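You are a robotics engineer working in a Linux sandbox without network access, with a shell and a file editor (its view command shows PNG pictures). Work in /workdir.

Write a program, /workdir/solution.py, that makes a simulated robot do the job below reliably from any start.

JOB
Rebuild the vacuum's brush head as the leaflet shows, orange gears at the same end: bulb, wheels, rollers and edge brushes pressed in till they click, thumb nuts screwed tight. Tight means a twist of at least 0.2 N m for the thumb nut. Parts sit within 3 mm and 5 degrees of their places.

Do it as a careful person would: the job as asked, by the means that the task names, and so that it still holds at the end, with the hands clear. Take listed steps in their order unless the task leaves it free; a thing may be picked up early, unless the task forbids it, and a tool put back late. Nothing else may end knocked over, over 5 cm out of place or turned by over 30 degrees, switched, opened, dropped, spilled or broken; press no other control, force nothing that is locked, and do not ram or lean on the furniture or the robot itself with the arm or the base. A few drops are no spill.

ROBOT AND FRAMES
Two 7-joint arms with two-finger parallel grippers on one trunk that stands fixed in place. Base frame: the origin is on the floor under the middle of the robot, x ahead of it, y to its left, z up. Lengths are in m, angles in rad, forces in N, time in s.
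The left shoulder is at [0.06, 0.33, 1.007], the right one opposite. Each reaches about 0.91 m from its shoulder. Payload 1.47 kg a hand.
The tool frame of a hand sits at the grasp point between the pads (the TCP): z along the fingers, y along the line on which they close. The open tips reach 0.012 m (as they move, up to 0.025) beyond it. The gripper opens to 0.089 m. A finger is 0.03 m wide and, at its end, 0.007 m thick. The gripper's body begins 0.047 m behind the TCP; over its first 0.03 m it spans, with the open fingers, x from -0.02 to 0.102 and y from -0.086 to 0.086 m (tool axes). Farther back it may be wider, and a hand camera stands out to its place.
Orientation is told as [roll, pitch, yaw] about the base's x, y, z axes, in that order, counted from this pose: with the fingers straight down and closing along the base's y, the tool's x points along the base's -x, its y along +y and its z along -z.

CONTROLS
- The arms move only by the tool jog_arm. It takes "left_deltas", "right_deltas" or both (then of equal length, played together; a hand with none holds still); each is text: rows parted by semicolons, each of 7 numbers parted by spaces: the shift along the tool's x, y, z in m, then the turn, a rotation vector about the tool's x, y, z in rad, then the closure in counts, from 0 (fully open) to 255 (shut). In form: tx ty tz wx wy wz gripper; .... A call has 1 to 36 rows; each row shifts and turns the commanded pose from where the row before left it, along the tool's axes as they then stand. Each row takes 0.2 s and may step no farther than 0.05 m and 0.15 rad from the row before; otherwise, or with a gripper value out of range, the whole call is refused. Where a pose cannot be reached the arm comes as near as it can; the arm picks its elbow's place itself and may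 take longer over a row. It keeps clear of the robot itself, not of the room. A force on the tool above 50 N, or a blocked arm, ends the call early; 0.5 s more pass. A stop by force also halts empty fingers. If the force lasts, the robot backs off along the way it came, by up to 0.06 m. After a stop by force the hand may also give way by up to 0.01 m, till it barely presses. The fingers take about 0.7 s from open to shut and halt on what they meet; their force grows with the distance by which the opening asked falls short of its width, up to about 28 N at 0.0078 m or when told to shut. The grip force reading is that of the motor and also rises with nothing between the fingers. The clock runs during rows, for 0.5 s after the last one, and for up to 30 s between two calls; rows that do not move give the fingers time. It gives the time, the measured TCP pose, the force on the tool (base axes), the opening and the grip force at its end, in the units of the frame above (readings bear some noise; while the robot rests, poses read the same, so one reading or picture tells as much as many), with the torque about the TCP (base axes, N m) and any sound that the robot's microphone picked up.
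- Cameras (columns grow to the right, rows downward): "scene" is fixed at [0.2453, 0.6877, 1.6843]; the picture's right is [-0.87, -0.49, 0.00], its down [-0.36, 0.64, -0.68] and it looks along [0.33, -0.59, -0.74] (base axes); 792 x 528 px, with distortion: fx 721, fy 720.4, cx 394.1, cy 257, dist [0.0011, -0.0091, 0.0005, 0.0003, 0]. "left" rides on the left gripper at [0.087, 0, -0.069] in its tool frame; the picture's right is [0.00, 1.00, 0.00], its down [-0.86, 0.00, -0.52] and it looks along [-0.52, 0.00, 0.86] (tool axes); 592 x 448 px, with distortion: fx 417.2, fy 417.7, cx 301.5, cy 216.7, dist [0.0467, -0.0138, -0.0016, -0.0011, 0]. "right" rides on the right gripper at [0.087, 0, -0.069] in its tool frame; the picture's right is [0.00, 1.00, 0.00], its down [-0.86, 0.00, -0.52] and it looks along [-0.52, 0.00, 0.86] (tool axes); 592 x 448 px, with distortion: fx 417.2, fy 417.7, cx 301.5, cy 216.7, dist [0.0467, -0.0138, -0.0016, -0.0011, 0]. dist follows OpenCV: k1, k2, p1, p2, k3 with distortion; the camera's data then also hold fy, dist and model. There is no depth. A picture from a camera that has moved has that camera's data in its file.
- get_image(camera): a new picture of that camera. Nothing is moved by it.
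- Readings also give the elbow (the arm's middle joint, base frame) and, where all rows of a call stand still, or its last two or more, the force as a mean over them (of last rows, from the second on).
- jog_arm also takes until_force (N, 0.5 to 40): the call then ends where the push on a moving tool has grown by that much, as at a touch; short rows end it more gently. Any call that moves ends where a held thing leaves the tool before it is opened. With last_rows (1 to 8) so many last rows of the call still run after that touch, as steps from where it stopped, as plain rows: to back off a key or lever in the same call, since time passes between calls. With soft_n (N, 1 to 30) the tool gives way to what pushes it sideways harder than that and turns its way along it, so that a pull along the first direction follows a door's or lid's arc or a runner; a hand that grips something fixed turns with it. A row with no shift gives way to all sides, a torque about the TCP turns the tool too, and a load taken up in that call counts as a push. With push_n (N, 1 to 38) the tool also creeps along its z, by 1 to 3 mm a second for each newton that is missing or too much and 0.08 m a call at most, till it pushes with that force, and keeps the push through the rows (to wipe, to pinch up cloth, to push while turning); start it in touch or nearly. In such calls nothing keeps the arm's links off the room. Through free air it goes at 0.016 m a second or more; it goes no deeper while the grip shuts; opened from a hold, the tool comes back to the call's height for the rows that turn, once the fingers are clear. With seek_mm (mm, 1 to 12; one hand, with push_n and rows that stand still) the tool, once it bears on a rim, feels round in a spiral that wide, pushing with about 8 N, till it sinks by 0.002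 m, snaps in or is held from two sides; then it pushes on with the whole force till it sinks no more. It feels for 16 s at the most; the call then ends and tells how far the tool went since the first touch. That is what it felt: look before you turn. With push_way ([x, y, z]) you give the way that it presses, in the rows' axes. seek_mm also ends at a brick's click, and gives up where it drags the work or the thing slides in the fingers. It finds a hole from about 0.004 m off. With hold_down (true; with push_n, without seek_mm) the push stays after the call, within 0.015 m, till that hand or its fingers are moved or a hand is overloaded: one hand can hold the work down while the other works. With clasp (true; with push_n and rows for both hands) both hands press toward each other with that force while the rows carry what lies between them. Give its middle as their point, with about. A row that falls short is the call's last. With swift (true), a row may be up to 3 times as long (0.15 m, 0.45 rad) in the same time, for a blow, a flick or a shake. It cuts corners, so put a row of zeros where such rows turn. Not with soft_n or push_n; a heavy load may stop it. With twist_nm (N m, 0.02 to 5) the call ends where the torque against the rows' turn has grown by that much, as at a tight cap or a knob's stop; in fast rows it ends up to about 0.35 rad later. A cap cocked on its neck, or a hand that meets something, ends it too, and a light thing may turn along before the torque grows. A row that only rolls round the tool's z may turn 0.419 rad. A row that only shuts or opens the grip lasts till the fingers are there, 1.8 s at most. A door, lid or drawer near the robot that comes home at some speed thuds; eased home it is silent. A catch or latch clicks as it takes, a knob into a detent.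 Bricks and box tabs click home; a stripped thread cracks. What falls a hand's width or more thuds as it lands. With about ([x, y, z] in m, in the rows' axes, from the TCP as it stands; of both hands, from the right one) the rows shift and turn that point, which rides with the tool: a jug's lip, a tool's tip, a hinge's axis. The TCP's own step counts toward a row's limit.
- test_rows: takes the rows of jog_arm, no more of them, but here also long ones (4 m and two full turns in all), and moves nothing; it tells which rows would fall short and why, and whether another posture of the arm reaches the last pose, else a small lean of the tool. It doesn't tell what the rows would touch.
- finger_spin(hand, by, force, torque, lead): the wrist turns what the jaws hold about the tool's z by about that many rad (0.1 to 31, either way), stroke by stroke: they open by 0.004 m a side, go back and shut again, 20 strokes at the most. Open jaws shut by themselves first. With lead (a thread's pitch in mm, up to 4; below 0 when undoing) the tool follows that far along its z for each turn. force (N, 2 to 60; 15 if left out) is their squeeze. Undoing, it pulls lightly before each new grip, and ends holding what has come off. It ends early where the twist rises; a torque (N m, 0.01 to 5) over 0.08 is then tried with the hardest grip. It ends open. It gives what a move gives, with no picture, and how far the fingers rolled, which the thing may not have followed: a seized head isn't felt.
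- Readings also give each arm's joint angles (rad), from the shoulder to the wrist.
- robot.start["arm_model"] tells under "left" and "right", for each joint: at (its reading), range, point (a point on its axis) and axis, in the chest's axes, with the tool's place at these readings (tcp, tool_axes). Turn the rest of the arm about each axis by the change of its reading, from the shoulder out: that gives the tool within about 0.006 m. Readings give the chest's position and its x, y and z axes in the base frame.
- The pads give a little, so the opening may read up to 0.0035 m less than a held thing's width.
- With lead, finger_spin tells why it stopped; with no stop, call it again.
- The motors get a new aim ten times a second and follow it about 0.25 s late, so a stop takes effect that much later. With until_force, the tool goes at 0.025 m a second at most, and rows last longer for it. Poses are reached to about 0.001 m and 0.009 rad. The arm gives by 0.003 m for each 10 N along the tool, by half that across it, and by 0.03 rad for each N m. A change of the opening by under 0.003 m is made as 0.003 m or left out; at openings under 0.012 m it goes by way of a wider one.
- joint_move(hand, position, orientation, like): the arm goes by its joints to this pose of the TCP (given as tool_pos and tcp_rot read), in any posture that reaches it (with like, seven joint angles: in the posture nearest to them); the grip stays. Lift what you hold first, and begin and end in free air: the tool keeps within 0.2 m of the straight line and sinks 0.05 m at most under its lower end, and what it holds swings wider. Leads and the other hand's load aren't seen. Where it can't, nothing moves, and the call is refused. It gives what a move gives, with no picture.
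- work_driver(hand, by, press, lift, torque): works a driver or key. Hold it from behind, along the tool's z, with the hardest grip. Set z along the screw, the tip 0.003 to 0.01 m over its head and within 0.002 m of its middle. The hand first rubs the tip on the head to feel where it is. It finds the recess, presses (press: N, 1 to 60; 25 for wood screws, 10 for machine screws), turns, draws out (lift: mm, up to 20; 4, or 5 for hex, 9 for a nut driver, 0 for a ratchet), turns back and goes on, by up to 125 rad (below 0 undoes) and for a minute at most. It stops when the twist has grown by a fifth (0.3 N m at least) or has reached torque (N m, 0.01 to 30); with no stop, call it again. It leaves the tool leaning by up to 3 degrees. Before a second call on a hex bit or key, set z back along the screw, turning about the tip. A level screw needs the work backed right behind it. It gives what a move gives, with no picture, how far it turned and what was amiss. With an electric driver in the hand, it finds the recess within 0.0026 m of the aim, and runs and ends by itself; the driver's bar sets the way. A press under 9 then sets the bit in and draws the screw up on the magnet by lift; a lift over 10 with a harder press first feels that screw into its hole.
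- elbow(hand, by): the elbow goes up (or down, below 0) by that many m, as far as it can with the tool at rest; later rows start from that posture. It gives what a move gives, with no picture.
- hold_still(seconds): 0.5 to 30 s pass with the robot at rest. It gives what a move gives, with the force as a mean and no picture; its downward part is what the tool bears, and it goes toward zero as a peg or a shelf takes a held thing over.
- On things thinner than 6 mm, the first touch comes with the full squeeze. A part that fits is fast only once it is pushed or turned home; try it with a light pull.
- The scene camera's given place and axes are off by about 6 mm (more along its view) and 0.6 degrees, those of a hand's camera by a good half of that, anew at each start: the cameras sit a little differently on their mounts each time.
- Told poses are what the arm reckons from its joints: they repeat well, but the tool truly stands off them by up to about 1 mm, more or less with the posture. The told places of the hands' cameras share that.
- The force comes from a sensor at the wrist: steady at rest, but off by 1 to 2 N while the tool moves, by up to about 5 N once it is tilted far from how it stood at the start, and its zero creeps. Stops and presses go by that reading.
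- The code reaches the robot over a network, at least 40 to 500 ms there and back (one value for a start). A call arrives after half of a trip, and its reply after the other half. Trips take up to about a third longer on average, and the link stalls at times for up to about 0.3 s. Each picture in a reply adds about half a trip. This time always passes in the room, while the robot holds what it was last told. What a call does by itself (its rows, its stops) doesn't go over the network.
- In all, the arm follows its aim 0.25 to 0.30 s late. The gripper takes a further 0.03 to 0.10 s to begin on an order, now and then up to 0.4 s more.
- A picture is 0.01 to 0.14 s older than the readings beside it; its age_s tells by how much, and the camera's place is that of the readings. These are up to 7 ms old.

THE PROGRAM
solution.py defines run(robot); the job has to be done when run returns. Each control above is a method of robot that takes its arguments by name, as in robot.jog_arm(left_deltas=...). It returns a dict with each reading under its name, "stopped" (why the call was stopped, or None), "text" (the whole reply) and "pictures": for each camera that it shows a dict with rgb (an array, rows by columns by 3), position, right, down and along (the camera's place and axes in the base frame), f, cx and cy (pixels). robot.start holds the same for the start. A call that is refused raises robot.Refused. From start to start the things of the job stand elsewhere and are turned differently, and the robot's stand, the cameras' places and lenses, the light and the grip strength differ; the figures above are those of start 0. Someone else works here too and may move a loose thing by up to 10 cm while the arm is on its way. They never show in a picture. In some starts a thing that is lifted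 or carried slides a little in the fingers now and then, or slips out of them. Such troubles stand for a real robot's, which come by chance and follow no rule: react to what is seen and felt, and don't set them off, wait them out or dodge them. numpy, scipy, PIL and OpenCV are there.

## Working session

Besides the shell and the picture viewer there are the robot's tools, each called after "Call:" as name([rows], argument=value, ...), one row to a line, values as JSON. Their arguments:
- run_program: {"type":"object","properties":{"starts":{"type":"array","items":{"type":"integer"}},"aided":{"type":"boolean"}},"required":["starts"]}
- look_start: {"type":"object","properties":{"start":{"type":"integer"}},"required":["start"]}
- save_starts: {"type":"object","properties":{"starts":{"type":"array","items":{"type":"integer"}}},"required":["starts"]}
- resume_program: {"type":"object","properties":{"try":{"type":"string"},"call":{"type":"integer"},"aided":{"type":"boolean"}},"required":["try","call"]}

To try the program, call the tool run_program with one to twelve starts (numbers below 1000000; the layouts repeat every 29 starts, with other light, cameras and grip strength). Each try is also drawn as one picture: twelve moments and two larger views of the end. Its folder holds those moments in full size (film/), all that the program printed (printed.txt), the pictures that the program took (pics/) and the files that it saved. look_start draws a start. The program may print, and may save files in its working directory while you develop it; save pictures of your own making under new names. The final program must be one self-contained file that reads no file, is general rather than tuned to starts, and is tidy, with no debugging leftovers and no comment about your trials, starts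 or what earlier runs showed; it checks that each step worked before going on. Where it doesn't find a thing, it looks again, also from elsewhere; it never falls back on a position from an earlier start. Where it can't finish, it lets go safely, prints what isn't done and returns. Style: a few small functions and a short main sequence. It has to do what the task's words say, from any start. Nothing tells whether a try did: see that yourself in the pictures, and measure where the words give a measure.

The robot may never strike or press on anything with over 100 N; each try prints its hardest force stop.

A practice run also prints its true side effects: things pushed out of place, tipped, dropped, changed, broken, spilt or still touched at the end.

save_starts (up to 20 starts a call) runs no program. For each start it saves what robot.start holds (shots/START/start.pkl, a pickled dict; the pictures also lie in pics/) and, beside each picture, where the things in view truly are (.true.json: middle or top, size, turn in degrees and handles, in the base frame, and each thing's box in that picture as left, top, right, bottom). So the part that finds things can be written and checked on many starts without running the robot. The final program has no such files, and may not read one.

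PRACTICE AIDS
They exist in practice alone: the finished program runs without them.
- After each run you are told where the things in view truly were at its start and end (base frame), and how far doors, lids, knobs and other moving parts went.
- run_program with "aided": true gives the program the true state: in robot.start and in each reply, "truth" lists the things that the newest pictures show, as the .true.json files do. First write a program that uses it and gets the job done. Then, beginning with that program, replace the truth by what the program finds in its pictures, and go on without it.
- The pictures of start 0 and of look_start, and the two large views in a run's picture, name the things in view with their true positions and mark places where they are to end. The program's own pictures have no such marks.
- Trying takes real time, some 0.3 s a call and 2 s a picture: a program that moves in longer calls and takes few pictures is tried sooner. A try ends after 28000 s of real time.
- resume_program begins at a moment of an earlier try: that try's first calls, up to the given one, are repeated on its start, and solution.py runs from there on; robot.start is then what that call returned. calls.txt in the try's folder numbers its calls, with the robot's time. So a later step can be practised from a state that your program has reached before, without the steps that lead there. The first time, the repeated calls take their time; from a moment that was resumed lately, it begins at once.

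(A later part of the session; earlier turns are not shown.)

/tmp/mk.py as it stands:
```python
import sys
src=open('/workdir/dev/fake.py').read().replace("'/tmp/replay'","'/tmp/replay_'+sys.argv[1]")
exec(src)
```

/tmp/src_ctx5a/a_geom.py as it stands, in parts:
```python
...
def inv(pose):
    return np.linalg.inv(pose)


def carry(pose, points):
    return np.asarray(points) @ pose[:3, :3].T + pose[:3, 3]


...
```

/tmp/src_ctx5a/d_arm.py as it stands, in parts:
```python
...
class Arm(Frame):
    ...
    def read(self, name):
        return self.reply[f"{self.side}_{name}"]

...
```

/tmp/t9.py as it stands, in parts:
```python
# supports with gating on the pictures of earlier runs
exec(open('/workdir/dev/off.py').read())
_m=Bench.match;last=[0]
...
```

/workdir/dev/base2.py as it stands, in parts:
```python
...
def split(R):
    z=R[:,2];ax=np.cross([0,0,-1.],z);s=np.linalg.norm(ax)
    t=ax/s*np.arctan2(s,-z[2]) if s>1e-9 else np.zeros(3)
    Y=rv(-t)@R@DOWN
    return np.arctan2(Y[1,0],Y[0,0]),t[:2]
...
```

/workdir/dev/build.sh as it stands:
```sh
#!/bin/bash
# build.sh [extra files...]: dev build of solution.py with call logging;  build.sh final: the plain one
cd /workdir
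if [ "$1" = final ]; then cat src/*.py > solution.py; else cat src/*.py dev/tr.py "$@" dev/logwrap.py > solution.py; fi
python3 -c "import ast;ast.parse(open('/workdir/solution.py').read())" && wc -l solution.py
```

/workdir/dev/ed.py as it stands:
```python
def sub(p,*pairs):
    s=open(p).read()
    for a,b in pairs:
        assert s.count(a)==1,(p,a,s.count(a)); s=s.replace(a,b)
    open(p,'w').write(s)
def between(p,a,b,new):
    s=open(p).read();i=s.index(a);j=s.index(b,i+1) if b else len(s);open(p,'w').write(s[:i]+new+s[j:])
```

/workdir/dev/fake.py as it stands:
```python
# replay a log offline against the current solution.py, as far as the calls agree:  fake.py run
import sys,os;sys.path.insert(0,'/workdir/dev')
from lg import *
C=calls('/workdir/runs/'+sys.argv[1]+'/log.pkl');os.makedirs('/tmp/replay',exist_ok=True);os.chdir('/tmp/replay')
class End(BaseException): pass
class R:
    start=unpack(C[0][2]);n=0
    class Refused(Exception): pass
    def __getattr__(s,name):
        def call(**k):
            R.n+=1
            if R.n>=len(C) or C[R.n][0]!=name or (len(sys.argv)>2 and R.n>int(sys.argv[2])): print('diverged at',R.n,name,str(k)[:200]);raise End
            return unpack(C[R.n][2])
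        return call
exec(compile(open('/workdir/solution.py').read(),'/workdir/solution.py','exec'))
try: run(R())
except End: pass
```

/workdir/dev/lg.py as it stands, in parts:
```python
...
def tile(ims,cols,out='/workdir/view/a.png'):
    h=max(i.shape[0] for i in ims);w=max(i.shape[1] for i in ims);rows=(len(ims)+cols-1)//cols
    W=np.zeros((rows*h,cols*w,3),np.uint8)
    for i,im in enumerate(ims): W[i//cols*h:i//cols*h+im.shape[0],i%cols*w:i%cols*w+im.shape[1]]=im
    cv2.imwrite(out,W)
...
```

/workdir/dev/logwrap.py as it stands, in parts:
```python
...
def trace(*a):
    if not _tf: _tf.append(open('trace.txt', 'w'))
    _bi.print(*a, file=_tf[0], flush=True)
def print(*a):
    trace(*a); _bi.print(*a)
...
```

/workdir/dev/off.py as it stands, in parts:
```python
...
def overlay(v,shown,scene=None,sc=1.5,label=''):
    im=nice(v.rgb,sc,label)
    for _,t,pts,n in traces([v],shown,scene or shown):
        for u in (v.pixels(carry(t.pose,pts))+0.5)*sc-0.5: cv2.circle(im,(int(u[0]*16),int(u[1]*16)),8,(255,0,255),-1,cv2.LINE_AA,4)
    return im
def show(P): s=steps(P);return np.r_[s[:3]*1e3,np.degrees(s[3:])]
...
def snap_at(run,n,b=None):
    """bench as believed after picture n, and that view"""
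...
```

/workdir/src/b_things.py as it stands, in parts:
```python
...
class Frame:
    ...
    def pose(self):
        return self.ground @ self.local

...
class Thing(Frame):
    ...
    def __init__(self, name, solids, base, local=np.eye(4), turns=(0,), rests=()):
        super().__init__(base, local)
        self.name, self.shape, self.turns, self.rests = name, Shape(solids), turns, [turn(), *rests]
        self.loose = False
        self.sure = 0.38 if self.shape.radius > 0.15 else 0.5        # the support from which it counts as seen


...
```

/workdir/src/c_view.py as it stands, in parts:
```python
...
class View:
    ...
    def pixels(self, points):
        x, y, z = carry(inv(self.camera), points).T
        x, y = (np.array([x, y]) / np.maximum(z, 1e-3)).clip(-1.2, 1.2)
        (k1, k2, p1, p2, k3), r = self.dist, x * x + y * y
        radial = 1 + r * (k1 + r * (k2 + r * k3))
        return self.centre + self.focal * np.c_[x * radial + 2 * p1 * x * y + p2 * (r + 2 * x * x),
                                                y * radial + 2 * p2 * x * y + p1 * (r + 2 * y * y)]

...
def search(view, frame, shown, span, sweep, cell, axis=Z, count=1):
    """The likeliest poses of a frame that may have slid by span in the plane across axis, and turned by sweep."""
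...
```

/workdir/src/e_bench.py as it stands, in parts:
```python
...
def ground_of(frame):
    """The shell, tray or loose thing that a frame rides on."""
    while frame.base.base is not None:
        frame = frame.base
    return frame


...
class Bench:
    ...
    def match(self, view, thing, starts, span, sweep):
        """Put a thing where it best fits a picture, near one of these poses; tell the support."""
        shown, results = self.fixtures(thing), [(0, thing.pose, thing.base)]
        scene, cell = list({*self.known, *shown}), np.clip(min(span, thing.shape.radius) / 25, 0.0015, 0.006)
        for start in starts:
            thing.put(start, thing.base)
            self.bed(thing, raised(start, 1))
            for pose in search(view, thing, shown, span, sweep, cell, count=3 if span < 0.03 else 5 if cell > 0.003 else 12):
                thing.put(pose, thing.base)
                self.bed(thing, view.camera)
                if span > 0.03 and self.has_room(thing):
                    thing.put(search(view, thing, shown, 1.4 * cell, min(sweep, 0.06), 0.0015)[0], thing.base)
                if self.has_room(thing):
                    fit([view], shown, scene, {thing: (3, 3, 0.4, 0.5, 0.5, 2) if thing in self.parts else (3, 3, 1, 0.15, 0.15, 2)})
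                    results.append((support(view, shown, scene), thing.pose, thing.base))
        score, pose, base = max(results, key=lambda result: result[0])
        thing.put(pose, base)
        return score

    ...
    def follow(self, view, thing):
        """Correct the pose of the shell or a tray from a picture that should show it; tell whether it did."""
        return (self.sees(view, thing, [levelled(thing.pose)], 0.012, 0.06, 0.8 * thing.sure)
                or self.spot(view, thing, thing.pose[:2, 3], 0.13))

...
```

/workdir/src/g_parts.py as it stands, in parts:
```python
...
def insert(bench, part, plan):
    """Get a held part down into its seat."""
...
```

```bash
cd /workdir && cat > /tmp/e1.py <<'EOF'
import sys;sys.path.insert(0,'/workdir/dev')
from ed import *
sub('/workdir/src/b_things.py',("0.38 if self.shape.radius > 0.15 else 0.5        # the support","0.5 if len(turns) > 2 else 0.37        # the support"))
EOF
python3 /tmp/e1.py; (python3 /tmp/t9.py 017_start1  > /tmp/o1 2>&1 &  python3 /tmp/t9.py 017_start3 > /tmp/o2 2>&1; wait); cat /tmp/o1 /tmp/o2 | sed 's/[0-9]\.[0-9][0-9]>//g'; dev/build.sh; (python3 /tmp/mk.py 017_start3 34 & python3 /tmp/mk.py 017_start0 34; wait); grep -h "calib\|match" /tmp/replay_017_start[03]/trace.txt | grep -v "match \." | cut -c1-150
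```

```text
017_start1 35 T 0.59(0.0); 43 T 0.59(0.0); 47 T 0.65(2.8); 55 T 0.65(1.0); 57 shell 0.74(0.2); 65 shell 0.73(0.1); 67 T 0.67(2.4); 69 T 0.63(2.0); 75 shell 0.66(2.8); 92 shell 0.63(0.4); 103 shell 0.57(0.1); 103 plate 0.62(0.0); 105 T 0.46(2.1); 105 roller 0.51(2.0); 111 shell 0.49(0.8); 130 shell 0.44(0.4); 130 roller 0.56(0.4); 132 T 0.38(2.8); 132 roller 0.54(3.9); 138 shell 0.50(0.2); 153 shell 0.60(0.1); 153 roller 0.56(0.1); 155 T 0.50(6.0); 155 squeegee 0.17(0.0)!!; 161 shell 0.68(0.3); 178 shell 0.48(0.5); 178 squeegee 0.10(0.0)!!; 180 shell 0.56(0.2); 180 squeegee 0.11(0.0)!!; 182 shell 0.58(0.2); 182 squeegee 0.26(0.0)!!; 184 T 0.50(3.0); 186 T 0.47(1.2); 192 T 0.51(2.2); 200 T 0.45(1.4); 206 T 0.43(1.5); 214 T 0.47(3.2); 216 T 0.60(0.6); 222 shell 0.62(0.3); 238 shell 0.44(1.4); 238 brush 0.52(0.6); 240 T 0.54(3.1); 246 shell 0.65(0.0); 267 shell 0.61(0.3); 267 brush 0.57(0.2); 270 shell 0.63(0.1); 278 shell 0.59(0.1); 280 T 0.57(0.0); 288 T 0.60(0.2); 291 T 0.70(1.9); 299 T 0.72(1.4) 99
017_start3 35 T 0.57(0.1); 43 T 0.57(0.1); 47 T 0.63(1.7); 55 T 0.64(0.6); 58 shell 0.78(0.1); 66 shell 0.73(0.1); 70 T 0.60(6.8); 72 T 0.65(0.9); 78 shell 0.67(0.2); 86 shell 0.51(0.6); 86 plate 0.60(0.6); 88 T 0.44(1.1); 88 roller 0.53(1.4); 94 shell 0.54(0.8); 102 shell 0.45(0.6); 102 roller 0.55(0.1); 104 T 0.40(2.7); 104 roller 0.53(1.5); 110 shell 0.54(0.4); 127 shell 0.50(2.5); 140 shell 0.59(0.3); 140 roller 0.54(0.2); 142 T 0.50(6.8); 142 squeegee 0.19(0.0)!!; 148 shell 0.56(0.3); 165 shell 0.60(0.7); 182 shell 0.40(3.1); 182 squeegee 0.65(3.7); 184 shell 0.50(0.2); 184 squeegee 0.64(4.8); 186 T 0.43(7.1); 188 T 0.41(3.7); 194 T 0.46(2.9); 202 T 0.60(1.8); 204 T 0.63(3.1); 210 shell 0.59(0.1); 225 shell 0.49(0.7); 225 brush 0.51(0.2); 227 T 0.46(7.0); 233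 T 0.44(5.5); 241 T 0.60(1.9); 243 T 0.62(4.9); 250 shell 0.44(1.4); 264 shell 0.59(0.6); 264 brush 0.48(0.1); 268 shell 0.63(1.9); 276 shell 0.62(0.2); 278 T 0.58(0.2); 286 T 0.57(0.1); 289 T 0.59(3.2); 297 T 0.62(2.8) 99
1344 solution.py
diverged at 35 get_image {'camera': 'left'}
diverged at 35 jog_arm {'left_deltas': '0.010662 0.007993 0.008214 0.000363 -0.000025 0.138440 83;0.011663 0.006449 0.008211 0.000356 -0.000075 0.138440 83;0.012442 0.004780 0.008208 0.000342 -0.000123 0.138440 83;0.012984 
    match shell span 0.250 -> 0.68 [696.4, -38.8, -0.1, 0.0, 0.0, -88.7]
    calibrate (np.True_, [1.3, 1.3, -1.0, 0.1, -0.2, 0.3], [698.8, -44.8, -0.4, 0.1, 0.1, -89.7])
    calibrate (np.True_, [3.6, -4.4, 0.3, 0.0, 0.2, 0.3], [698.9, -45.5, -0.6, 0.0, -0.1, -89.0])
    match drive tray span 0.250 -> 0.60 [704.3, 251.6, 0.9, 0.0, 0.0, -87.6]
    match sole tray span 0.250 -> 0.56 [690.9, -380.0, -0.3, 0.0, -0.0, -90.3]
    match sole plate span 0.250 -> 0.65 [-0.1, 58.1, 12.7, 0.4, -0.3, -0.1]
    match thumb nut span 0.250 -> 0.81 [-26.2, -115.8, 10.0, -0.0, 0.1, 90.3]
    match thumb nut span 0.250 -> 0.77 [39.9, -103.8, 10.0, -0.0, 0.0, 90.3]
    match edge brush span 0.250 -> 0.67 [-72.8, -145.3, 13.4, 1.0, 0.2, -169.4]
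    match edge brush span 0.250 -> 0.50 [94.9, -129.3, 13.5, 1.0, 0.2, -89.8]
    match shell span 0.250 -> 0.73 [739.5, 118.7, -1.9, -0.0, -0.0, -5.7]
    calibrate (np.True_, [-4.8, 2.6, -6.9, -0.4, 0.2, -0.9], [739.2, 116.3, 1.5, -0.0, -0.0, -4.7])
    calibrate (np.True_, [0.4, -3.9, -3.0, -0.1, 0.0, -0.1], [741.6, 116.6, -0.4, 0.0, -0.0, -5.8])
    match drive tray span 0.250 -> 0.58 [751.0, 433.3, 0.3, -0.1, 0.0, -89.9]
    match sole tray span 0.250 -> 0.57 [735.3, -231.3, -0.5, -0.1, 0.0, -89.3]
    match sole plate span 0.250 -> 0.60 [0.0, 58.3, 12.5, -0.2, 0.1, 0.1]
    match thumb nut span 0.250 -> 0.80 [29.9, -124.6, 10.0, 0.1, 0.0, 89.3]
    match thumb nut span 0.250 -> 0.77 [-29.9, -124.9, 10.0, 0.1, 0.0, 89.3]
    match edge brush span 0.250 -> 0.58 [79.4, -134.9, 13.3, -0.1, -0.1, -149.5]
    match edge brush span 0.250 -> 0.51 [-92.0, -110.0, 13.3, 0.1, -0.0, 72.2]
```

```bash
cd /workdir && cat > /tmp/t11.py <<'EOF'
exec(open('/workdir/dev/off.py').read())
ims=[]
for run,n in ('017_start1',155),('017_start3',142),('017_start10',339),('017_start10',356):
    b,v=snap_at(run,n);th=b.parts[-3];b.follow(v,ground_of(th));p0=th.pose
    s=b.match(v,th,[th.pose],0.012,0.03);print(s,show(inv(p0)@th.pose),[(t['centre']-th.pose[:3,3])*1e3 for t in v.truth if 'squee' in t['name']])
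    ims.append(overlay(v,[th,ground_of(th)],b.known,1.25,f'{run} {n}'))
tile(ims,2)
EOF
python3 /tmp/t11.py
```

```text
0.16937182961778105 [ 7.81 -0.15 -0.02 -0.   -0.02 -1.37] [array([-0.9 ,  7.64,  0.28])]
0.186177073554484 [1.38 0.12 0.   0.   0.   1.74] [array([ 0.21,  0.54, -1.3 ])]
0.15888172322521202 [ 8.3  -0.02  0.02  0.02  0.    1.57] [array([ 0.28,  9.39, -0.12])]
0.6546588005856492 [ 0.01  0.06 -0.01 -0.    0.01  0.  ] [array([-0.31,  0.91,  1.27])]
```

View /workdir/view/a.png

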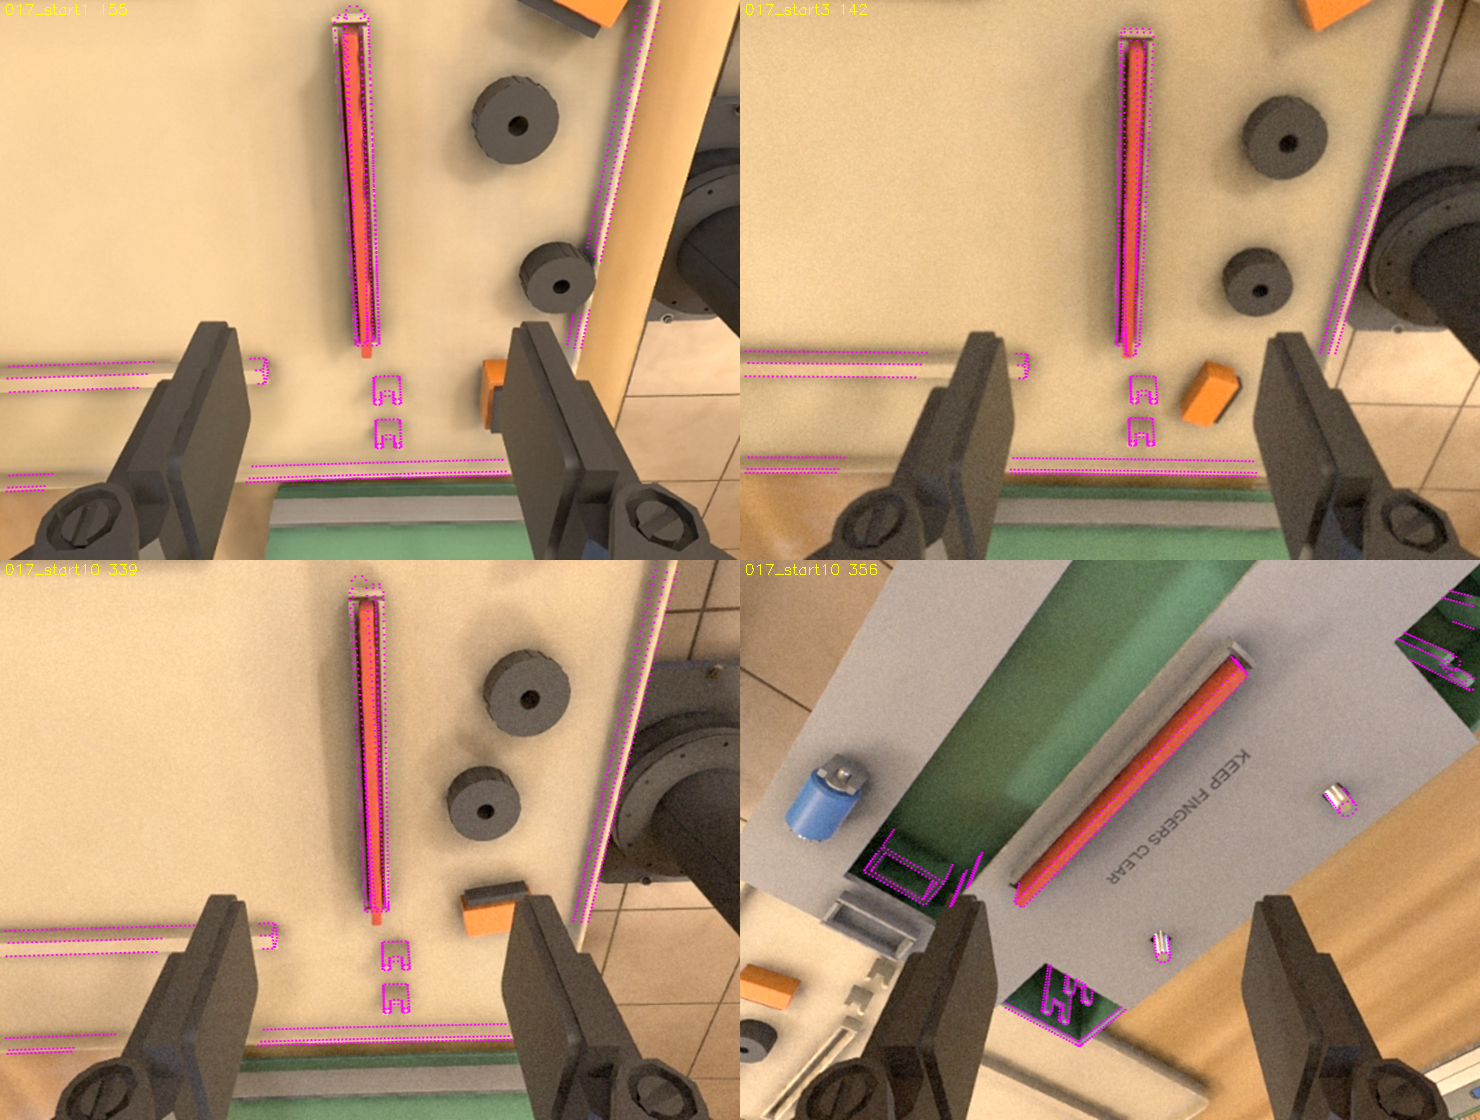

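```bash
cd /workdir && cat > /tmp/e1.py <<'EOF'
import sys;sys.path.insert(0,'/workdir/dev')
from ed import *
sub('/workdir/src/e_bench.py',("""            for pose in search(view, thing, shown, span, sweep, cell, count=3 if span < 0.03 else 5 if cell > 0.003 else 12):
""","""            count = 3 if span < 0.03 else 5 if cell > 0.003 else 12
            for pose in [thing.pose] * (span < 0.03) + search(view, thing, shown, span, sweep, cell, count=count):
"""))
EOF
python3 /tmp/e1.py; cat >> /tmp/t11.py <<'EOF'
ims=[]
for run,n in ('017_start1',155),('017_start3',142),('017_start10',339),('017_start10',356):
    b,v=snap_at(run,n);th=b.parts[-3];b.follow(v,ground_of(th));p0=th.pose
    s=b.match(v,th,[th.pose],0.012,0.03);im=overlay(v,[th],b.known,6)
    for e in 1,-1:
        u=v.pixels(carry(th.pose,[[e*0.06,0,0.008]]))[0]*6;ims.append(cv2.getRectSubPix(im,(240,240),tuple(map(float,u))))
tile(ims,4)
EOF
python3 /tmp/t11.py
```

```text
0.5141781346093259 [ 0.26  0.06  0.03 -0.1   0.04  0.21] [array([-1.33,  0.09,  0.25])]
0.461740984705455 [-0.    0.05  0.01  0.11 -0.03  0.06] [array([ 0.3 , -0.84, -1.3 ])]
0.5182267089947441 [-0.35 -0.05  0.01 -0.03 -0.05 -0.01] [array([ 0.04,  0.74, -0.11])]
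0.6546588005856492 [ 0.01  0.06 -0.01 -0.    0.01  0.  ] [array([-0.31,  0.91,  1.27])]
```

View /workdir/view/a.png

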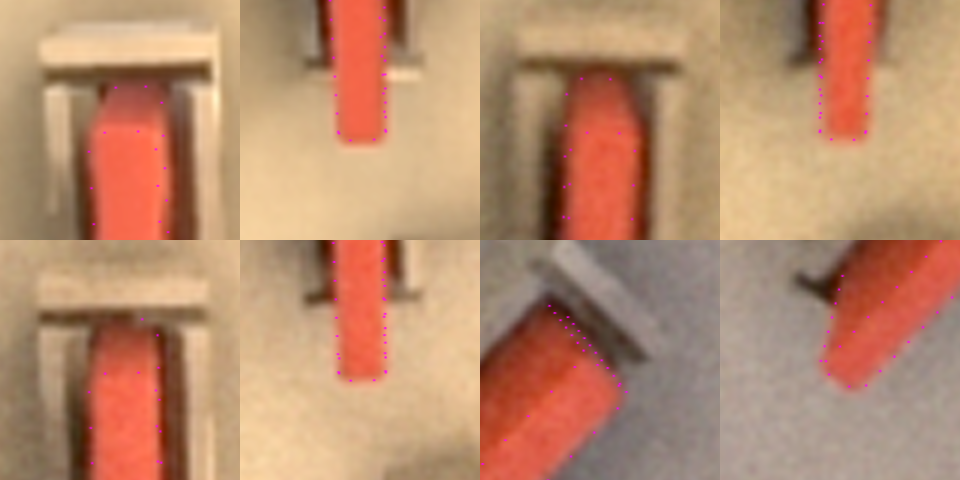

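```bash
cd /workdir && cat > dev/ex11.py <<'EOF'
_inst2 = install
def install(b, part):
    if part.name != 'thumb nut': _inst2(b, part)
EOF
cat > dev/brief.py <<'EOF'
import sys,re,glob
for run in sys.argv[1:]:
  for d in sorted(glob.glob('/workdir/runs/%s*'%run)):
    print('=====',d.split('/')[-1]);line='';n=0;t=0
    for l in open(d+'/trace.txt'):
        m=re.match(r'  #(\d+)( t(\d+))?',l)
        if m: n=m[1];t=m[3] or t
        tr=re.search(r'true (\[.*?\]) yaw (\S+) tilt (\S+)',l)
        if tr:
            e=eval(tr[1]);e[2]-=8.5*('plate' in l)
            if 'motor' in l: e=[0,(e[0]**2+e[1]**2)**.5-10.3,e[2]]
            big=max(map(abs,e));tr=('?' if big>45 else '[%.1f,%.1f,%.1f]'%tuple(e) if big>2 else '')+('t'+tr[3] if int(tr[3])>2 and big<45 else '')
        tr=tr or ''
        if l.startswith('--- state'): print(line);line=l.split('state')[1].strip()+' t%s:'%t
        elif l.startswith('    inspect'): line+=' I'+tr
        elif l.startswith('    locate'): line+=' L'+tr
        elif l.startswith('    held'): line+=' h#%s'%n+tr if tr not in ('','?') else ''
        elif 'HIGH' in l: line+=' H'+l.split()[-1]
        elif 'RUBBED' in l: line+=' r'+l.split()[-1]
        elif 'SPARE' in l: line+=' SPARE'
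        elif l.startswith('    match'):
            m=re.search(r'match (.*) span (\S+) -> (\S+) (\[.*\])',l)
            if not m: continue
            big=m[1] in('shell','sole tray','drive tray');v=eval(m[4])
            if float(m[2])>0.1 and int(n)>45: line+=' WIDE#%s(%s %s)'%(n,m[1].split()[-1],m[3])
            elif big and float(m[3])<0.4: line+=' low#%s(%s %s)'%(n,m[1].split()[-1],m[3])
            elif not big and float(m[2])<0.1: line+=' s'+m[3][1:]+('(%.1f)'%(v[0]**2+v[1]**2+v[2]**2)**.5 if 'SEAT' in l else '')
        elif 'fingers rolled' in l and l.startswith('  #'): line+=' spin'+re.search(r"rolled', (\S+?)\)",l)[1][:4]+('T' if 'torque asked' in l else '')
        elif not l.startswith(' ') and l.strip(): line+=' >#%s '%n+l.strip().replace('Mishap: the ','')[:60]
        if l.startswith('  #'):
            if 'snap' in l: line+=' SNAP'+re.search(r'F \[.*?, .*?, (.*?)\]',l)[1]
            elif 'heard' in l: line+=' #%s'%n+re.search(r"'heard', '(.*?)'",l)[1].upper()
            if 'passed its limit' in l: line+=' LIMIT#'+n
            if 'left the' in l or 'leaves' in l: line+=' LEFT#'+n
            if 'out of reach' in l: line+=' REACH#'+n
    print(line,'end t%s #%s'%(t,n))
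EOF
dev/build.sh dev/ex11.py && python3 /tmp/mk.py 017_start3 34
```

```text
1348 solution.py
diverged at 35 get_image {'camera': 'left'}
```

Call:
run_program(starts=[101,102,103,104], aided=true)

```text
start 101: the program ran to its end; ended at 2387 s after 663 calls; force stops 0; side effects: bh plate on the floor; picture: runs/018_start101/film.png
truly, at the start (base frame, m): brush head shell middle [0.704, 0.057, 0.78], turned -5.0 degrees; brush roll middle [0.707, 0.517, 0.778], turned -8.0 degrees; brush motor middle [0.815, 0.366, 0.772], turned -98.0 degrees; idler gear middle [0.634, 0.464, 0.773], turned -98.0 degrees; circuit board middle [0.694, 0.36, 0.773], turned -98.0 degrees; headlamp lens middle [0.749, 0.377, 0.774], turned -98.0 degrees; sole plate middle [0.763, -0.235, 0.771], turned -91.0 degrees; squeegee strip middle [0.633, -0.232, 0.764], turned -91.0 degrees; bearing block middle [0.635, 0.404, 0.774], turned -98.0 degrees; bearing block middle [0.627, 0.349, 0.774], turned -98.0 degrees; headlamp bulb middle [0.697, 0.45, 0.77], turned -98.0 degrees; rear wheel middle [0.571, 0.448, 0.779], turned -98.0 degrees; front roller middle [0.627, -0.127, 0.766], turned -91.0 degrees; edge brush middle [0.576, -0.16, 0.76], turned 103.0 degrees; thumb nut middle [0.58, -0.201, 0.76], turned -91.0 degrees; rear wheel middle [0.56, 0.374, 0.779], turned -98.0 degrees
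truly, at the end (base frame, m): brush head shell middle [0.697, -0.219, 0.792], turned -167.0 degrees; brush motor middle [0.602, -0.123, 0.778], turned -172.0 degrees; idler gear middle [0.553, -0.27, 0.762], turned 79.0 degrees; circuit board middle [0.641, 0.359, 0.773], turned -90.0 degrees; headlamp lens middle [0.716, -0.307, 0.774], turned 13.0 degrees; sole plate middle [0.008, -1.388, 0.006], turned 18.0 degrees; rear wheel middle [0.568, 0.17, 0.763], turned 159.0 degrees; front roller middle [0.683, -0.138, 0.766], turned -74.0 degrees; front roller middle [0.739, -0.341, 0.766], turned -75.0 degrees; edge brush middle [0.714, -0.338, 0.763], turned 93.0 degrees; brush head drive tray middle [0.631, 0.429, 0.767], turned -90.0 degrees
Mishap: no hand can take the circuit board to its place.
Mishap: no hand can take the circuit board to its place.
Mishap: no hand can take the circuit board to its place.
Mishap: no hand can take the circuit board to its place.
Mishap: no hand can take the circuit board to its place.
Mishap: no hand can take the circuit board to its place.
Mishap: no hand can take the circuit board to its place.
Mishap: no hand can take the circuit board to its place.
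DEV FAIL circuit board Trouble('the circuit board could not be fitted')
Mishap: the lens is never where it was last seen.
Mishap: the lens is never where it was last seen.
Mishap: the rear wheel would not go into its seat.
Mishap: the rear wheel would not go into its seat.
Mishap: the rear wheel would not go into its seat.
Mishap: the rear wheel would not go into its seat.
Mishap: the rear wheel would not go into its seat.
Mishap: the rear wheel does not sit in its seat.
Mishap: the shell is nowhere to be seen.
Mishap: the right arm was stopped on its way: stopped in row 18 (right hand): the held thing left the tool; the commanded pose is now the measured one.
DEV FAIL rear wheel Trouble('the rear wheel could not be fitted')
Mishap: the shell is nowhere to be seen.
Mishap: the shell is nowhere to be seen.
Mishap: the left arm was stopped on its way: stopped in row 6 (left hand): the held thing left the tool; the commanded pose is now the measured one.
Mishap: the rear wheel is nowhere to be seen.
Mishap: the rear wheel is nowhere to be seen.
Mishap: the rear wheel is nowhere to be seen.
Mishap: the rear wheel is nowhere to be seen.
Mishap: the rear wheel is nowhere to be seen.
DEV FAIL rear wheel Trouble('the rear wheel could not be fitted')
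Mishap: the shell is nowhere to be seen.
Mishap: the shell is nowhere to be seen.
Mishap: the shell is nowhere to be seen.
Mishap: the shell is nowhere to be seen.
Mishap: the shell is nowhere to be seen.
Mishap: the shell is nowhere to be seen.
Mishap: the shell is nowhere to be seen.
Mishap: the shell is nowhere to be seen.
DEV FAIL sole plate Trouble('the sole plate could not be fitted')
Stopped: the sole plate could not be fitted. Not done: fit the sole plate, fit the thumb nut, fit the thumb nut, fit the front roller, fit the front roller, fit the squeegee, fit the edge brush, fit the edge brush, put the trays back.

start 102: the program ran to its end; ended at 956 s after 430 calls; force stops 0; side effects: none; picture: runs/018_start102/film.png
truly, at the start (base frame, m): brush head shell middle [0.616, 0.002, 0.78], turned -82.0 degrees; brush roll middle [0.694, 0.403, 0.778], turned -2.0 degrees; brush motor middle [0.818, 0.265, 0.772], turned -92.0 degrees; idler gear middle [0.627, 0.343, 0.773], turned -92.0 degrees; circuit board middle [0.698, 0.245, 0.773], turned -92.0 degrees; headlamp lens middle [0.751, 0.268, 0.774], turned -92.0 degrees; sole plate middle [0.748, -0.33, 0.771], turned -90.0 degrees; squeegee strip middle [0.618, -0.33, 0.764], turned -90.0 degrees; bearing block middle [0.635, 0.283, 0.774], turned -92.0 degrees; bearing block middle [0.633, 0.228, 0.774], turned -92.0 degrees; headlamp bulb middle [0.692, 0.336, 0.77], turned -92.0 degrees; rear wheel middle [0.567, 0.32, 0.779], turned -92.0 degrees; front roller middle [0.61, -0.225, 0.766], turned -90.0 degrees; edge brush middle [0.56, -0.235, 0.763], turned 0.0 degrees; thumb nut middle [0.545, -0.305, 0.76], turned -156.0 degrees; rear wheel middle [0.564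, 0.245, 0.779], turned -92.0 degrees
truly, at the end (base frame, m): brush head shell middle [0.613, 0.003, 0.78], turned -89.0 degrees; brush roll middle [0.581, 0.003, 0.789], turned -89.0 degrees; circuit board middle [0.698, 0.245, 0.773], turned -92.0 degrees; sole plate middle [0.613, 0.005, 0.803], turned -90.0 degrees; squeegee strip middle [0.616, 0.005, 0.809], turned 91.0 degrees; rear wheel middle [0.677, 0.12, 0.793], turned -88.0 degrees; thumb nut middle [0.54, -0.309, 0.76], turned -155.0 degrees; rear wheel middle [0.683, -0.11, 0.793], turned 91.0 degrees; edge brush middle [0.579, 0.131, 0.808], turned -89.0 degrees; thumb nut middle [0.561, -0.364, 0.76], turned -89.0 degrees; brush head sole tray middle [0.685, -0.331, 0.759], turned -89.0 degrees; brush head drive tray middle [0.69, 0.316, 0.767], turned -92.0 degrees
Mishap: no hand can take the circuit board to its place.
Mishap: no hand can take the circuit board to its place.
Mishap: no hand can take the circuit board to its place.
Mishap: no hand can take the circuit board to its place.
Mishap: no hand can take the circuit board to its place.
Mishap: no hand can take the circuit board to its place.
Mishap: no hand can take the circuit board to its place.
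Mishap: no hand can take the circuit board to its place.
DEV FAIL circuit board Trouble('the circuit board could not be fitted')
The brush head is rebuilt.

start 103: the program ran to its end; ended at 1310 s after 502 calls; force stops 0; side effects: none; picture: runs/018_start103/film.png
truly, at the start (base frame, m): brush head shell middle [0.695, 0.14, 0.78], turned -169.0 degrees; brush roll middle [0.685, 0.511, 0.778], turned 4.0 degrees; brush motor middle [0.823, 0.387, 0.772], turned -86.0 degrees; idler gear middle [0.626, 0.444, 0.773], turned -86.0 degrees; circuit board middle [0.707, 0.355, 0.773], turned -86.0 degrees; headlamp lens middle [0.757, 0.383, 0.774], turned -86.0 degrees; sole plate middle [0.757, -0.209, 0.771], turned -88.0 degrees; squeegee strip middle [0.627, -0.213, 0.764], turned -88.0 degrees; bearing block middle [0.639, 0.385, 0.774], turned -86.0 degrees; bearing block middle [0.643, 0.33, 0.774], turned -86.0 degrees; headlamp bulb middle [0.69, 0.444, 0.77], turned -86.0 degrees; rear wheel middle [0.567, 0.415, 0.779], turned -86.0 degrees; front roller middle [0.616, -0.108, 0.766], turned -88.0 degrees; edge brush middle [0.551, -0.147, 0.76], turned 92.0 degrees; thumb nut middle [0.573, -0.185, 0.76], turned -88.0 degrees; rear wheel middle [0.573, 0.34, 0.779], turned -86.0 degrees
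truly, at the end (base frame, m): brush head shell middle [0.614, 0.116, 0.78], turned -89.0 degrees; brush roll middle [0.581, 0.115, 0.789], turned -89.0 degrees; circuit board middle [0.708, 0.355, 0.773], turned -85.0 degrees; sole plate middle [0.614, 0.118, 0.803], turned -90.0 degrees; squeegee strip middle [0.617, 0.118, 0.809], turned 90.0 degrees; rear wheel middle [0.678, 0.232, 0.793], turned -89.0 degrees; edge brush middle [0.58, 0.244, 0.808], turned 91.0 degrees; thumb nut middle [0.571, -0.184, 0.76], turned -89.0 degrees; rear wheel middle [0.683, 0.002, 0.793], turned 91.0 degrees; front roller middle [0.539, 0.043, 0.808], turned -90.0 degrees; edge brush middle [0.581, -0.008, 0.808], turned 90.0 degrees; thumb nut middle [0.572, -0.244, 0.76], turned -89.0 degrees; brush head sole tray middle [0.696, -0.21, 0.759], turned -89.0 degrees; brush head drive tray middle [0.692, 0.423, 0.767], turned -85.0 degrees
Mishap: the circuit board is nowhere to be seen.
Mishap: no hand can take the circuit board to its place.
Mishap: no hand can take the circuit board to its place.
Mishap: no hand can take the circuit board to its place.
Mishap: no hand can take the circuit board to its place.
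Mishap: no hand can take the circuit board to its place.
Mishap: no hand can take the circuit board to its place.
Mishap: no hand can take the circuit board to its place.
DEV FAIL circuit board Trouble('the circuit board could not be fitted')
The brush head is rebuilt.

start 104: the program ran to its end; ended at 1935 s after 690 calls; force stops 0; side effects: none; picture: runs/018_start104/film.png
truly, at the start (base frame, m): brush head shell middle [0.674, -0.016, 0.78], turned 159.0 degrees; brush roll middle [0.706, 0.394, 0.778], turned -7.0 degrees; brush motor middle [0.817, 0.246, 0.772], turned -97.0 degrees; idler gear middle [0.634, 0.34, 0.773], turned -97.0 degrees; circuit board middle [0.697, 0.237, 0.773], turned -97.0 degrees; headlamp lens middle [0.751, 0.255, 0.774], turned -97.0 degrees; sole plate middle [0.748, -0.33, 0.771], turned -90.0 degrees; squeegee strip middle [0.618, -0.33, 0.764], turned -90.0 degrees; bearing block middle [0.636, 0.279, 0.774], turned -97.0 degrees; bearing block middle [0.63, 0.225, 0.774], turned -97.0 degrees; headlamp bulb middle [0.698, 0.327, 0.77], turned -97.0 degrees; rear wheel middle [0.572, 0.323, 0.779], turned -97.0 degrees; front roller middle [0.61, -0.225, 0.766], turned -90.0 degrees; edge brush middle [0.56, -0.235, 0.763], turned 0.0 degrees; thumb nut middle [0.565, -0.3, 0.76], turned -90.0 degrees; rear wheel middle [0.562, 0.248, 0.779], turned -97.0 degrees
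truly, at the end (base frame, m): brush head shell middle [0.609, -0.006, 0.78], turned -90.0 degrees; circuit board middle [0.695, 0.238, 0.773], turned -98.0 degrees; sole plate middle [0.61, -0.004, 0.803], turned -90.0 degrees; thumb nut middle [0.561, -0.3, 0.76], turned -90.0 degrees; thumb nut middle [0.561, -0.36, 0.76], turned -90.0 degrees; brush head sole tray middle [0.687, -0.33, 0.759], turned -90.0 degrees; brush head drive tray middle [0.694, 0.308, 0.767], turned -98.0 degrees
Mishap: the circuit board is nowhere to be seen.
Mishap: the circuit board is nowhere to be seen.
Mishap: the circuit board is nowhere to be seen.
Mishap: the circuit board is nowhere to be seen.
Mishap: the circuit board is nowhere to be seen.
Mishap: the circuit board is nowhere to be seen.
Mishap: the circuit board is nowhere to be seen.
Mishap: the circuit board is nowhere to be seen.
DEV FAIL circuit board Trouble('the circuit board could not be fitted')
Mishap: the left arm was stopped on its way: stopped in row 4 (left hand): the held thing left the tool; the commanded pose is now the measured one.
Mishap: the squeegee would not go into its seat.
Mishap: the squeegee would not go into its seat.
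Mishap: the squeegee would not go into its seat.
Mishap: the squeegee would not go into its seat.
Mishap: the squeegee would not go into its seat.
The brush head is rebuilt.
```

```bash
cd /workdir && python3 dev/brief.py 018 | sed 's/ >#[0-9]* no hand can take the circuit board to its place.//g' | cut -c1-520
```

```text
===== 018_start101

33 circuit board t79: s.00 WIDE#70(tray 0.62) WIDE#70(board 0.00) WIDE#72(board 0.55) L? >#72 Mishap: no hand can take the circuit board to its place. >#72 Mishap: no hand can take the circuit board to its place. >#72 Mishap: no hand can take the circuit board to its place. >#72 Mishap: no hand can take the circuit board to its place. >#72 Mishap: no hand can take the circuit board to its place. >#72 Mishap: no hand can take the circuit board to its place. >#72 Mishap: no hand can take the circuit board to its plac
72 bulb t192: s.67 L H2.2 s.73(0.6) I SNAP31.2 s.76(0.0) I
97 idler gear t238: s.42 Lt11 h#105t11 h#107t11 H0.4 s.41(0.3) It11
113 bearing block t270: s.53 L H1.1 s.58(0.1) I
129 bearing block t299: s.68 L H-0.6 s.61(0.4) I
145 motor t332: s.51 Lt11 h#153t11 h#155t11 H-0.3 s.41(0.5) It11
161 lens t363: s.26 WIDE#165(tray 0.57) WIDE#165(lens 0.27) WIDE#167(lens 0.49) L s.36 WIDE#171(tray 0.59) WIDE#171(lens 0.37) L s.35 WIDE#175(tray 0.59) WIDE#175(lens 0.38) L? s.10 WIDE#179(tray 0.57) WIDE#179(lens 0.29) WIDE#181(lens 0.43) L s.37 WIDE#185(tray 0.57) WIDE#185(lens 0.39) L >#185 lens is never where it was last seen. s.36 WIDE#189(tray 0.57) WIDE#189(lens 0.40) L? s.14 WIDE#193(tray 0.56) WIDE#193(lens 0.24) WIDE#195(lens 0.47) L s.36 WIDE#199(tray 0.58) WIDE#199(lens 0.37) WIDE#201(lens 0.53) L s.2
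227 brush roll t604: s.80 Lt11 h#235t11 h#237t11 H-0.8 s.61(4.4) s.62(2.9) It11
245 rear wheel t639: s.54 Lt11 h#253[1.2,1.5,-6.2]t12 h#255[0.7,0.3,-7.4]t12 H6.9 r6.9 H6.9 r6.8 H6.8 r6.7 H6.7 >#266 rear wheel would not go into its seat. h#270[1.2,0.8,-6.2]t12 h#272[1.8,0.6,-6.0]t13 H6.2 r6.1 H6.1 r6.0 H6.0 r6.1 H6.1 >#283 rear wheel would not go into its seat. h#287[1.5,1.2,-6.0]t12 h#289[1.2,1.7,-6.8]t12 H5.8 r5.7 H5.8 r5.6 H5.7 r5.6 H5.6 >#300 rear wheel would not go into its seat. h#304[1.7,0.7,-5.0]t12 h#306[1.6,0.8,-6.1]t12 H5.7 r5.4 H5.4 r5.6 H5.6 r5.5 H5.5 >#317 rear wheel would not go 
376 rear wheel t984: s.46 Lt11 h#385t12 low#385(shell 0.02) WIDE#385(shell 0.09) WIDE#388(shell 0.12) WIDE#390(shell 0.13) WIDE#392(shell 0.08) >#392 shell is nowhere to be seen. h#395t12 low#395(shell 0.02) WIDE#395(shell 0.09) WIDE#398(shell 0.12) WIDE#400(shell 0.13) WIDE#402(shell 0.09) >#402 shell is nowhere to be seen. h#405t12 low#405(shell 0.02) WIDE#405(shell 0.05) #406THUD LEFT#406 >#406 left arm was stopped on its way: stopped in row 6 (left hand s.08 WIDE#409(wheel 0.11) WIDE#411(wheel 0.02) WIDE#413(wh
496 sole plate t1436: low#499(shell 0.01) WIDE#499(shell 0.04) WIDE#501(shell 0.06) WIDE#504(shell 0.12) WIDE#507(shell 0.04) WIDE#510(shell 0.12) WIDE#513(shell 0.06) WIDE#516(shell 0.09) >#516 shell is nowhere to be seen. low#519(shell 0.01) WIDE#519(shell 0.04) WIDE#521(shell 0.07) WIDE#525(shell 0.12) WIDE#528(shell 0.04) WIDE#531(shell 0.13) WIDE#534(shell 0.04) WIDE#537(shell 0.08) >#537 shell is nowhere to be seen. low#540(shell 0.01) WIDE#540(shell 0.05) WIDE#542(shell 0.07) WIDE#545(shell 0.12) WIDE#548(sh
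===== 018_start102

33 circuit board t84: s.00 WIDE#70(tray 0.61) WIDE#70(board 0.27) WIDE#72(board 0.14) WIDE#74(board 0.44) L? >#74 Mishap: no hand can take the circuit board to its place. >#74 Mishap: no hand can take the circuit board to its place. >#74 Mishap: no hand can take the circuit board to its place. >#74 Mishap: no hand can take the circuit board to its place. >#74 Mishap: no hand can take the circuit board to its place. >#74 Mishap: no hand can take the circuit board to its place. >#74 Mishap: no hand can take the circu
74 bulb t208: s.72 L H7.5 r1.0 H1.0 s.78(1.1) I SNAP32.2 s.72(0.2) I
102 idler gear t268: s.48 Lt11 h#110t11 h#112t11 H0.2 s.43(0.6) It11
118 bearing block t301: s.57 L H1.7 s.61(0.2) I
134 bearing block t333: s.67 L H-1.0 s.63(0.4) I
150 motor t365: s.47 Lt11 h#158t11 h#160t11 H-0.1 s.42(0.9) It11
166 lens t398: s.47 L H39.7 r22.2 H-0.5 s.60(0.9) I
185 brush roll t440: s.79 Lt11 h#193t11 h#195t11 H-1.1 s.61(4.0) s.61(4.8) s.63(1.3) It11
205 rear wheel t482: s.65 Lt11 h#213t11 h#215t11 H0.2 s.47(0.9) It11 SNAP31.3 s.45(0.1) It11
230 rear wheel t533: s.64 Lt11 h#238t11 h#240t12 H0.3 s.59(0.1) It11 SNAP1.0 s.60(0.2) It15
253 sole plate t579: s.65 L H0.9 s.67(0.1) I
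281 front roller t637: s.51 L? H1.4 s.53(0.4) I? SNAP31.4 s.57(0.5) I?
306 front roller t685: s.53 Lt11 h#314t11 h#316t11 SNAP0.1 H-0.5 s.60(0.2) I[0.3,-0.1,2.2]t11
322 squeegee t720: s.48 L H9.1 r1.0 H1.1 s.67(0.1) I
341 edge brush t763: s.66 L H2.1 s.52(0.1) I[0.7,0.7,2.9] SNAP22.3 s.40(0.1) I
365 edge brush t810: s.67 L? H7.8 r7.7 H7.6 r2.6 H2.6 s.58(0.7) I? SNAP32.2 s.57(1.0) I?
396 trays t880: >#428 The brush head is rebuilt. end t956 #430
===== 018_start103

33 circuit board t91: s.08 WIDE#70(tray 0.59) WIDE#70(board 0.16) WIDE#72(board 0.31) WIDE#74(board 0.00) WIDE#76(board 0.33) WIDE#80(board 0.00) WIDE#82(board 0.30) WIDE#84(board 0.00) >#84 circuit board is nowhere to be seen. s.00 WIDE#89(tray 0.60) WIDE#89(board 0.17) WIDE#91(board 0.58) L? >#91 Mishap: no hand can take the circuit board to its place. >#91 Mishap: no hand can take the circuit board to its place. >#91 Mishap: no hand can take the circuit board to its place. >#91 Mishap: no hand can take the circu
91 bulb t314: s.75 L H7.8 r1.2 H1.1 s.72(0.7) I SNAP38.6 s.72(0.0) I
120 idler gear t383: s.44 Lt11 h#128t11 h#130t11 H0.2 s.40(0.4) It11
136 bearing block t420: s.59 L H1.5 s.62(0.1) I
152 bearing block t455: s.65 L H-0.5 s.61(0.2) I
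168 motor t493: s.49 Lt11 h#177t11 h#179t12 H-0.6 s.40(0.4) It11
185 lens t530: s.31 L H-0.5 s.63(0.9) I
201 brush roll t570: s.79 Lt11 h#209t11 h#211t11 H-1.0 s.63(5.9) s.61(4.8) s.64(0.9) It11
221 rear wheel t617: s.57 Lt11 h#229t11 h#231t11 H0.8 s.47(0.4) I[-0.5,-0.6,2.3]t11 SNAP30.5 s.44(0.2) It11
246 rear wheel t676: s.58 Lt11 h#254t11 h#256t12 H0.6 s.55(0.1) It11 SNAP0.3 s.55(0.3) It13
269 sole plate t731: s.57 L[0.9,-2.4,1.5] H1.0 s.64(0.1) I
297 front roller t794: s.50 L? H1.2 s.49(0.2) I? SNAP14.8 s.56(0.4) I?
320 front roller t848: low#322(tray 0.38) s.52 L[0.1,2.3,0.7]t11 s.50 L[0.0,2.9,0.1]t11 h#330[-1.1,4.1,0.8]t11 h#332[0.2,3.4,0.2]t11 H13.5 r1.6 H1.6 s.52(0.6) I[0.6,0.7,2.1]t11 SNAP30.4 s.56(0.4) I[0.3,0.7,2.5]t11
350 squeegee t918: s.41 L H0.8 s.69(0.2) I[0.9,-0.4,2.5]
366 edge brush t958: s.65 L? H7.8 r3.0 H3.1 r3.0 H3.1 r3.0 H3.0 s.51(1.8) I? SNAP29.3 s.40(0.6) I?
400 edge brush t1049: SPARE s.42 L[1.6,3.5,0.6]t90 SPARE s.62 Lt90 SPARE s.56 Lt90 h#412t90 h#414t90 H-0.1 SPARE s.62 Lt90 h#426t15 h#428t15 H2.2 s.59 L s.69 L H8.1 r3.3 H3.3 r3.2 H3.3 r3.2 H3.2 s.55(0.6) I[-0.4,-0.1,2.6] SNAP30.4 s.48(0.7) I[-0.2,-0.1,2.1]
468 trays t1226: >#500 The brush head is rebuilt. end t1309 #502
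===== 018_start104

33 circuit board t90: s.03 WIDE#70(tray 0.63) WIDE#70(board 0.05) WIDE#72(board 0.00) WIDE#74(board 0.03) WIDE#76(board 0.14) WIDE#80(board 0.00) WIDE#82(board 0.11) WIDE#84(board 0.00) >#84 circuit board is nowhere to be seen. s.00 WIDE#89(tray 0.64) WIDE#89(board 0.00) WIDE#91(board 0.05) WIDE#93(board 0.02) WIDE#95(board 0.13) WIDE#98(board 0.33) WIDE#100(board 0.09) WIDE#102(board 0.00) >#102 circuit board is nowhere to be seen. s.06 WIDE#107(tray 0.65) WIDE#107(board 0.02) WIDE#109(board 0.11) WIDE#111(board 0
213 bulb t819: s.62 L H0.7 s.75(0.9) I SNAP36.7 s.75(0.1) I
240 idler gear t875: s.47 Lt11 h#248t11 h#250t11 H0.2 s.47(0.1) It11
256 bearing block t912: s.55 L H12.9 r2.3 H2.3 s.59(0.3) I
275 bearing block t954: s.66 L H-0.4 s.59(0.4) I
291 motor t989: s.44 Lt11 LEFT#298 >#298 left arm was stopped on its way: stopped in row 4 (left hand s.15 WIDE#301(motor 0.57) Lt11 s.40 Lt11 h#309t12 h#311t12 H1.0 s.42(0.1) It11
317 lens t1047: s.44 L H38.9 r0.6 H0.6 s.56(0.3) I
336 brush roll t1091: s.79 Lt11 h#344t11 h#346t11 H-0.4 s.65(5.7) s.68(2.9) It11
354 rear wheel t1132: s.62 Lt11 h#362t11 h#364t11 H0.1 s.51(0.4) It11 SNAP13.2 s.50(0.1) It10
377 rear wheel t1189: s.57 Lt11 h#385t11 h#387t12 H1.2 s.61(0.3) I[-0.3,0.6,2.2]t11 SNAP15.1 s.60(0.2) I[-0.0,0.7,2.5]t19
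400 sole plate t1242: s.63 L H0.0 s.60(1.9) I
428 front roller t1308: s.52 L? SNAP-0.5 H0.9 s.55(0.1) I?
444 front roller t1345: s.53 Lt11 h#452[-0.1,-0.4,-2.2]t11 h#454[-0.2,-1.0,-2.5]t11 H4.3 SNAP3.9 r4.5 H4.5 s.58(0.4) It11
463 squeegee t1390: s.36 L[-1.7,-0.5,-2.5] h#471[-0.5,-1.5,-2.1] h#473[-0.3,-1.5,-2.3] H11.7 r11.0 H10.3 r7.0 H6.6 r6.0 H6.2 >#484 squeegee would not go into its seat. h#488t5 h#490t5 H6.6 r6.3 H6.4 r6.8 H6.1 r6.2 H6.4 >#501 squeegee would not go into its seat. h#505[0.3,-2.1,0.4]t7 h#507[-0.5,-3.0,-0.6]t7 H6.3 r4.9 H4.9 r4.5 H4.8 r3.6 H3.9 >#518 squeegee would not go into its seat. h#522[-0.3,-2.3,1.2]t6 h#524t6 H6.5 r5.5 H5.9 r5.3 H5.3 r5.1 H5.0 >#535 squeegee would not go into its seat. h#539t5 h#541[-0.9,-2.7,0
573 edge brush t1667: s.66 L H1.3 s.49(0.3) I SNAP30.0 low#598(shell 0.38) s.52(1.5) I
598 edge brush t1726: s.57 L? SPARE s.62 L? H0.4 SPARE s.67 L? H0.2 s.70 L? s.70 L? H0.4 s.59(0.2) I? SNAP30.1 s.56(0.3) I?
655 trays t1852: >#688 The brush head is rebuilt. end t1935 #690
```

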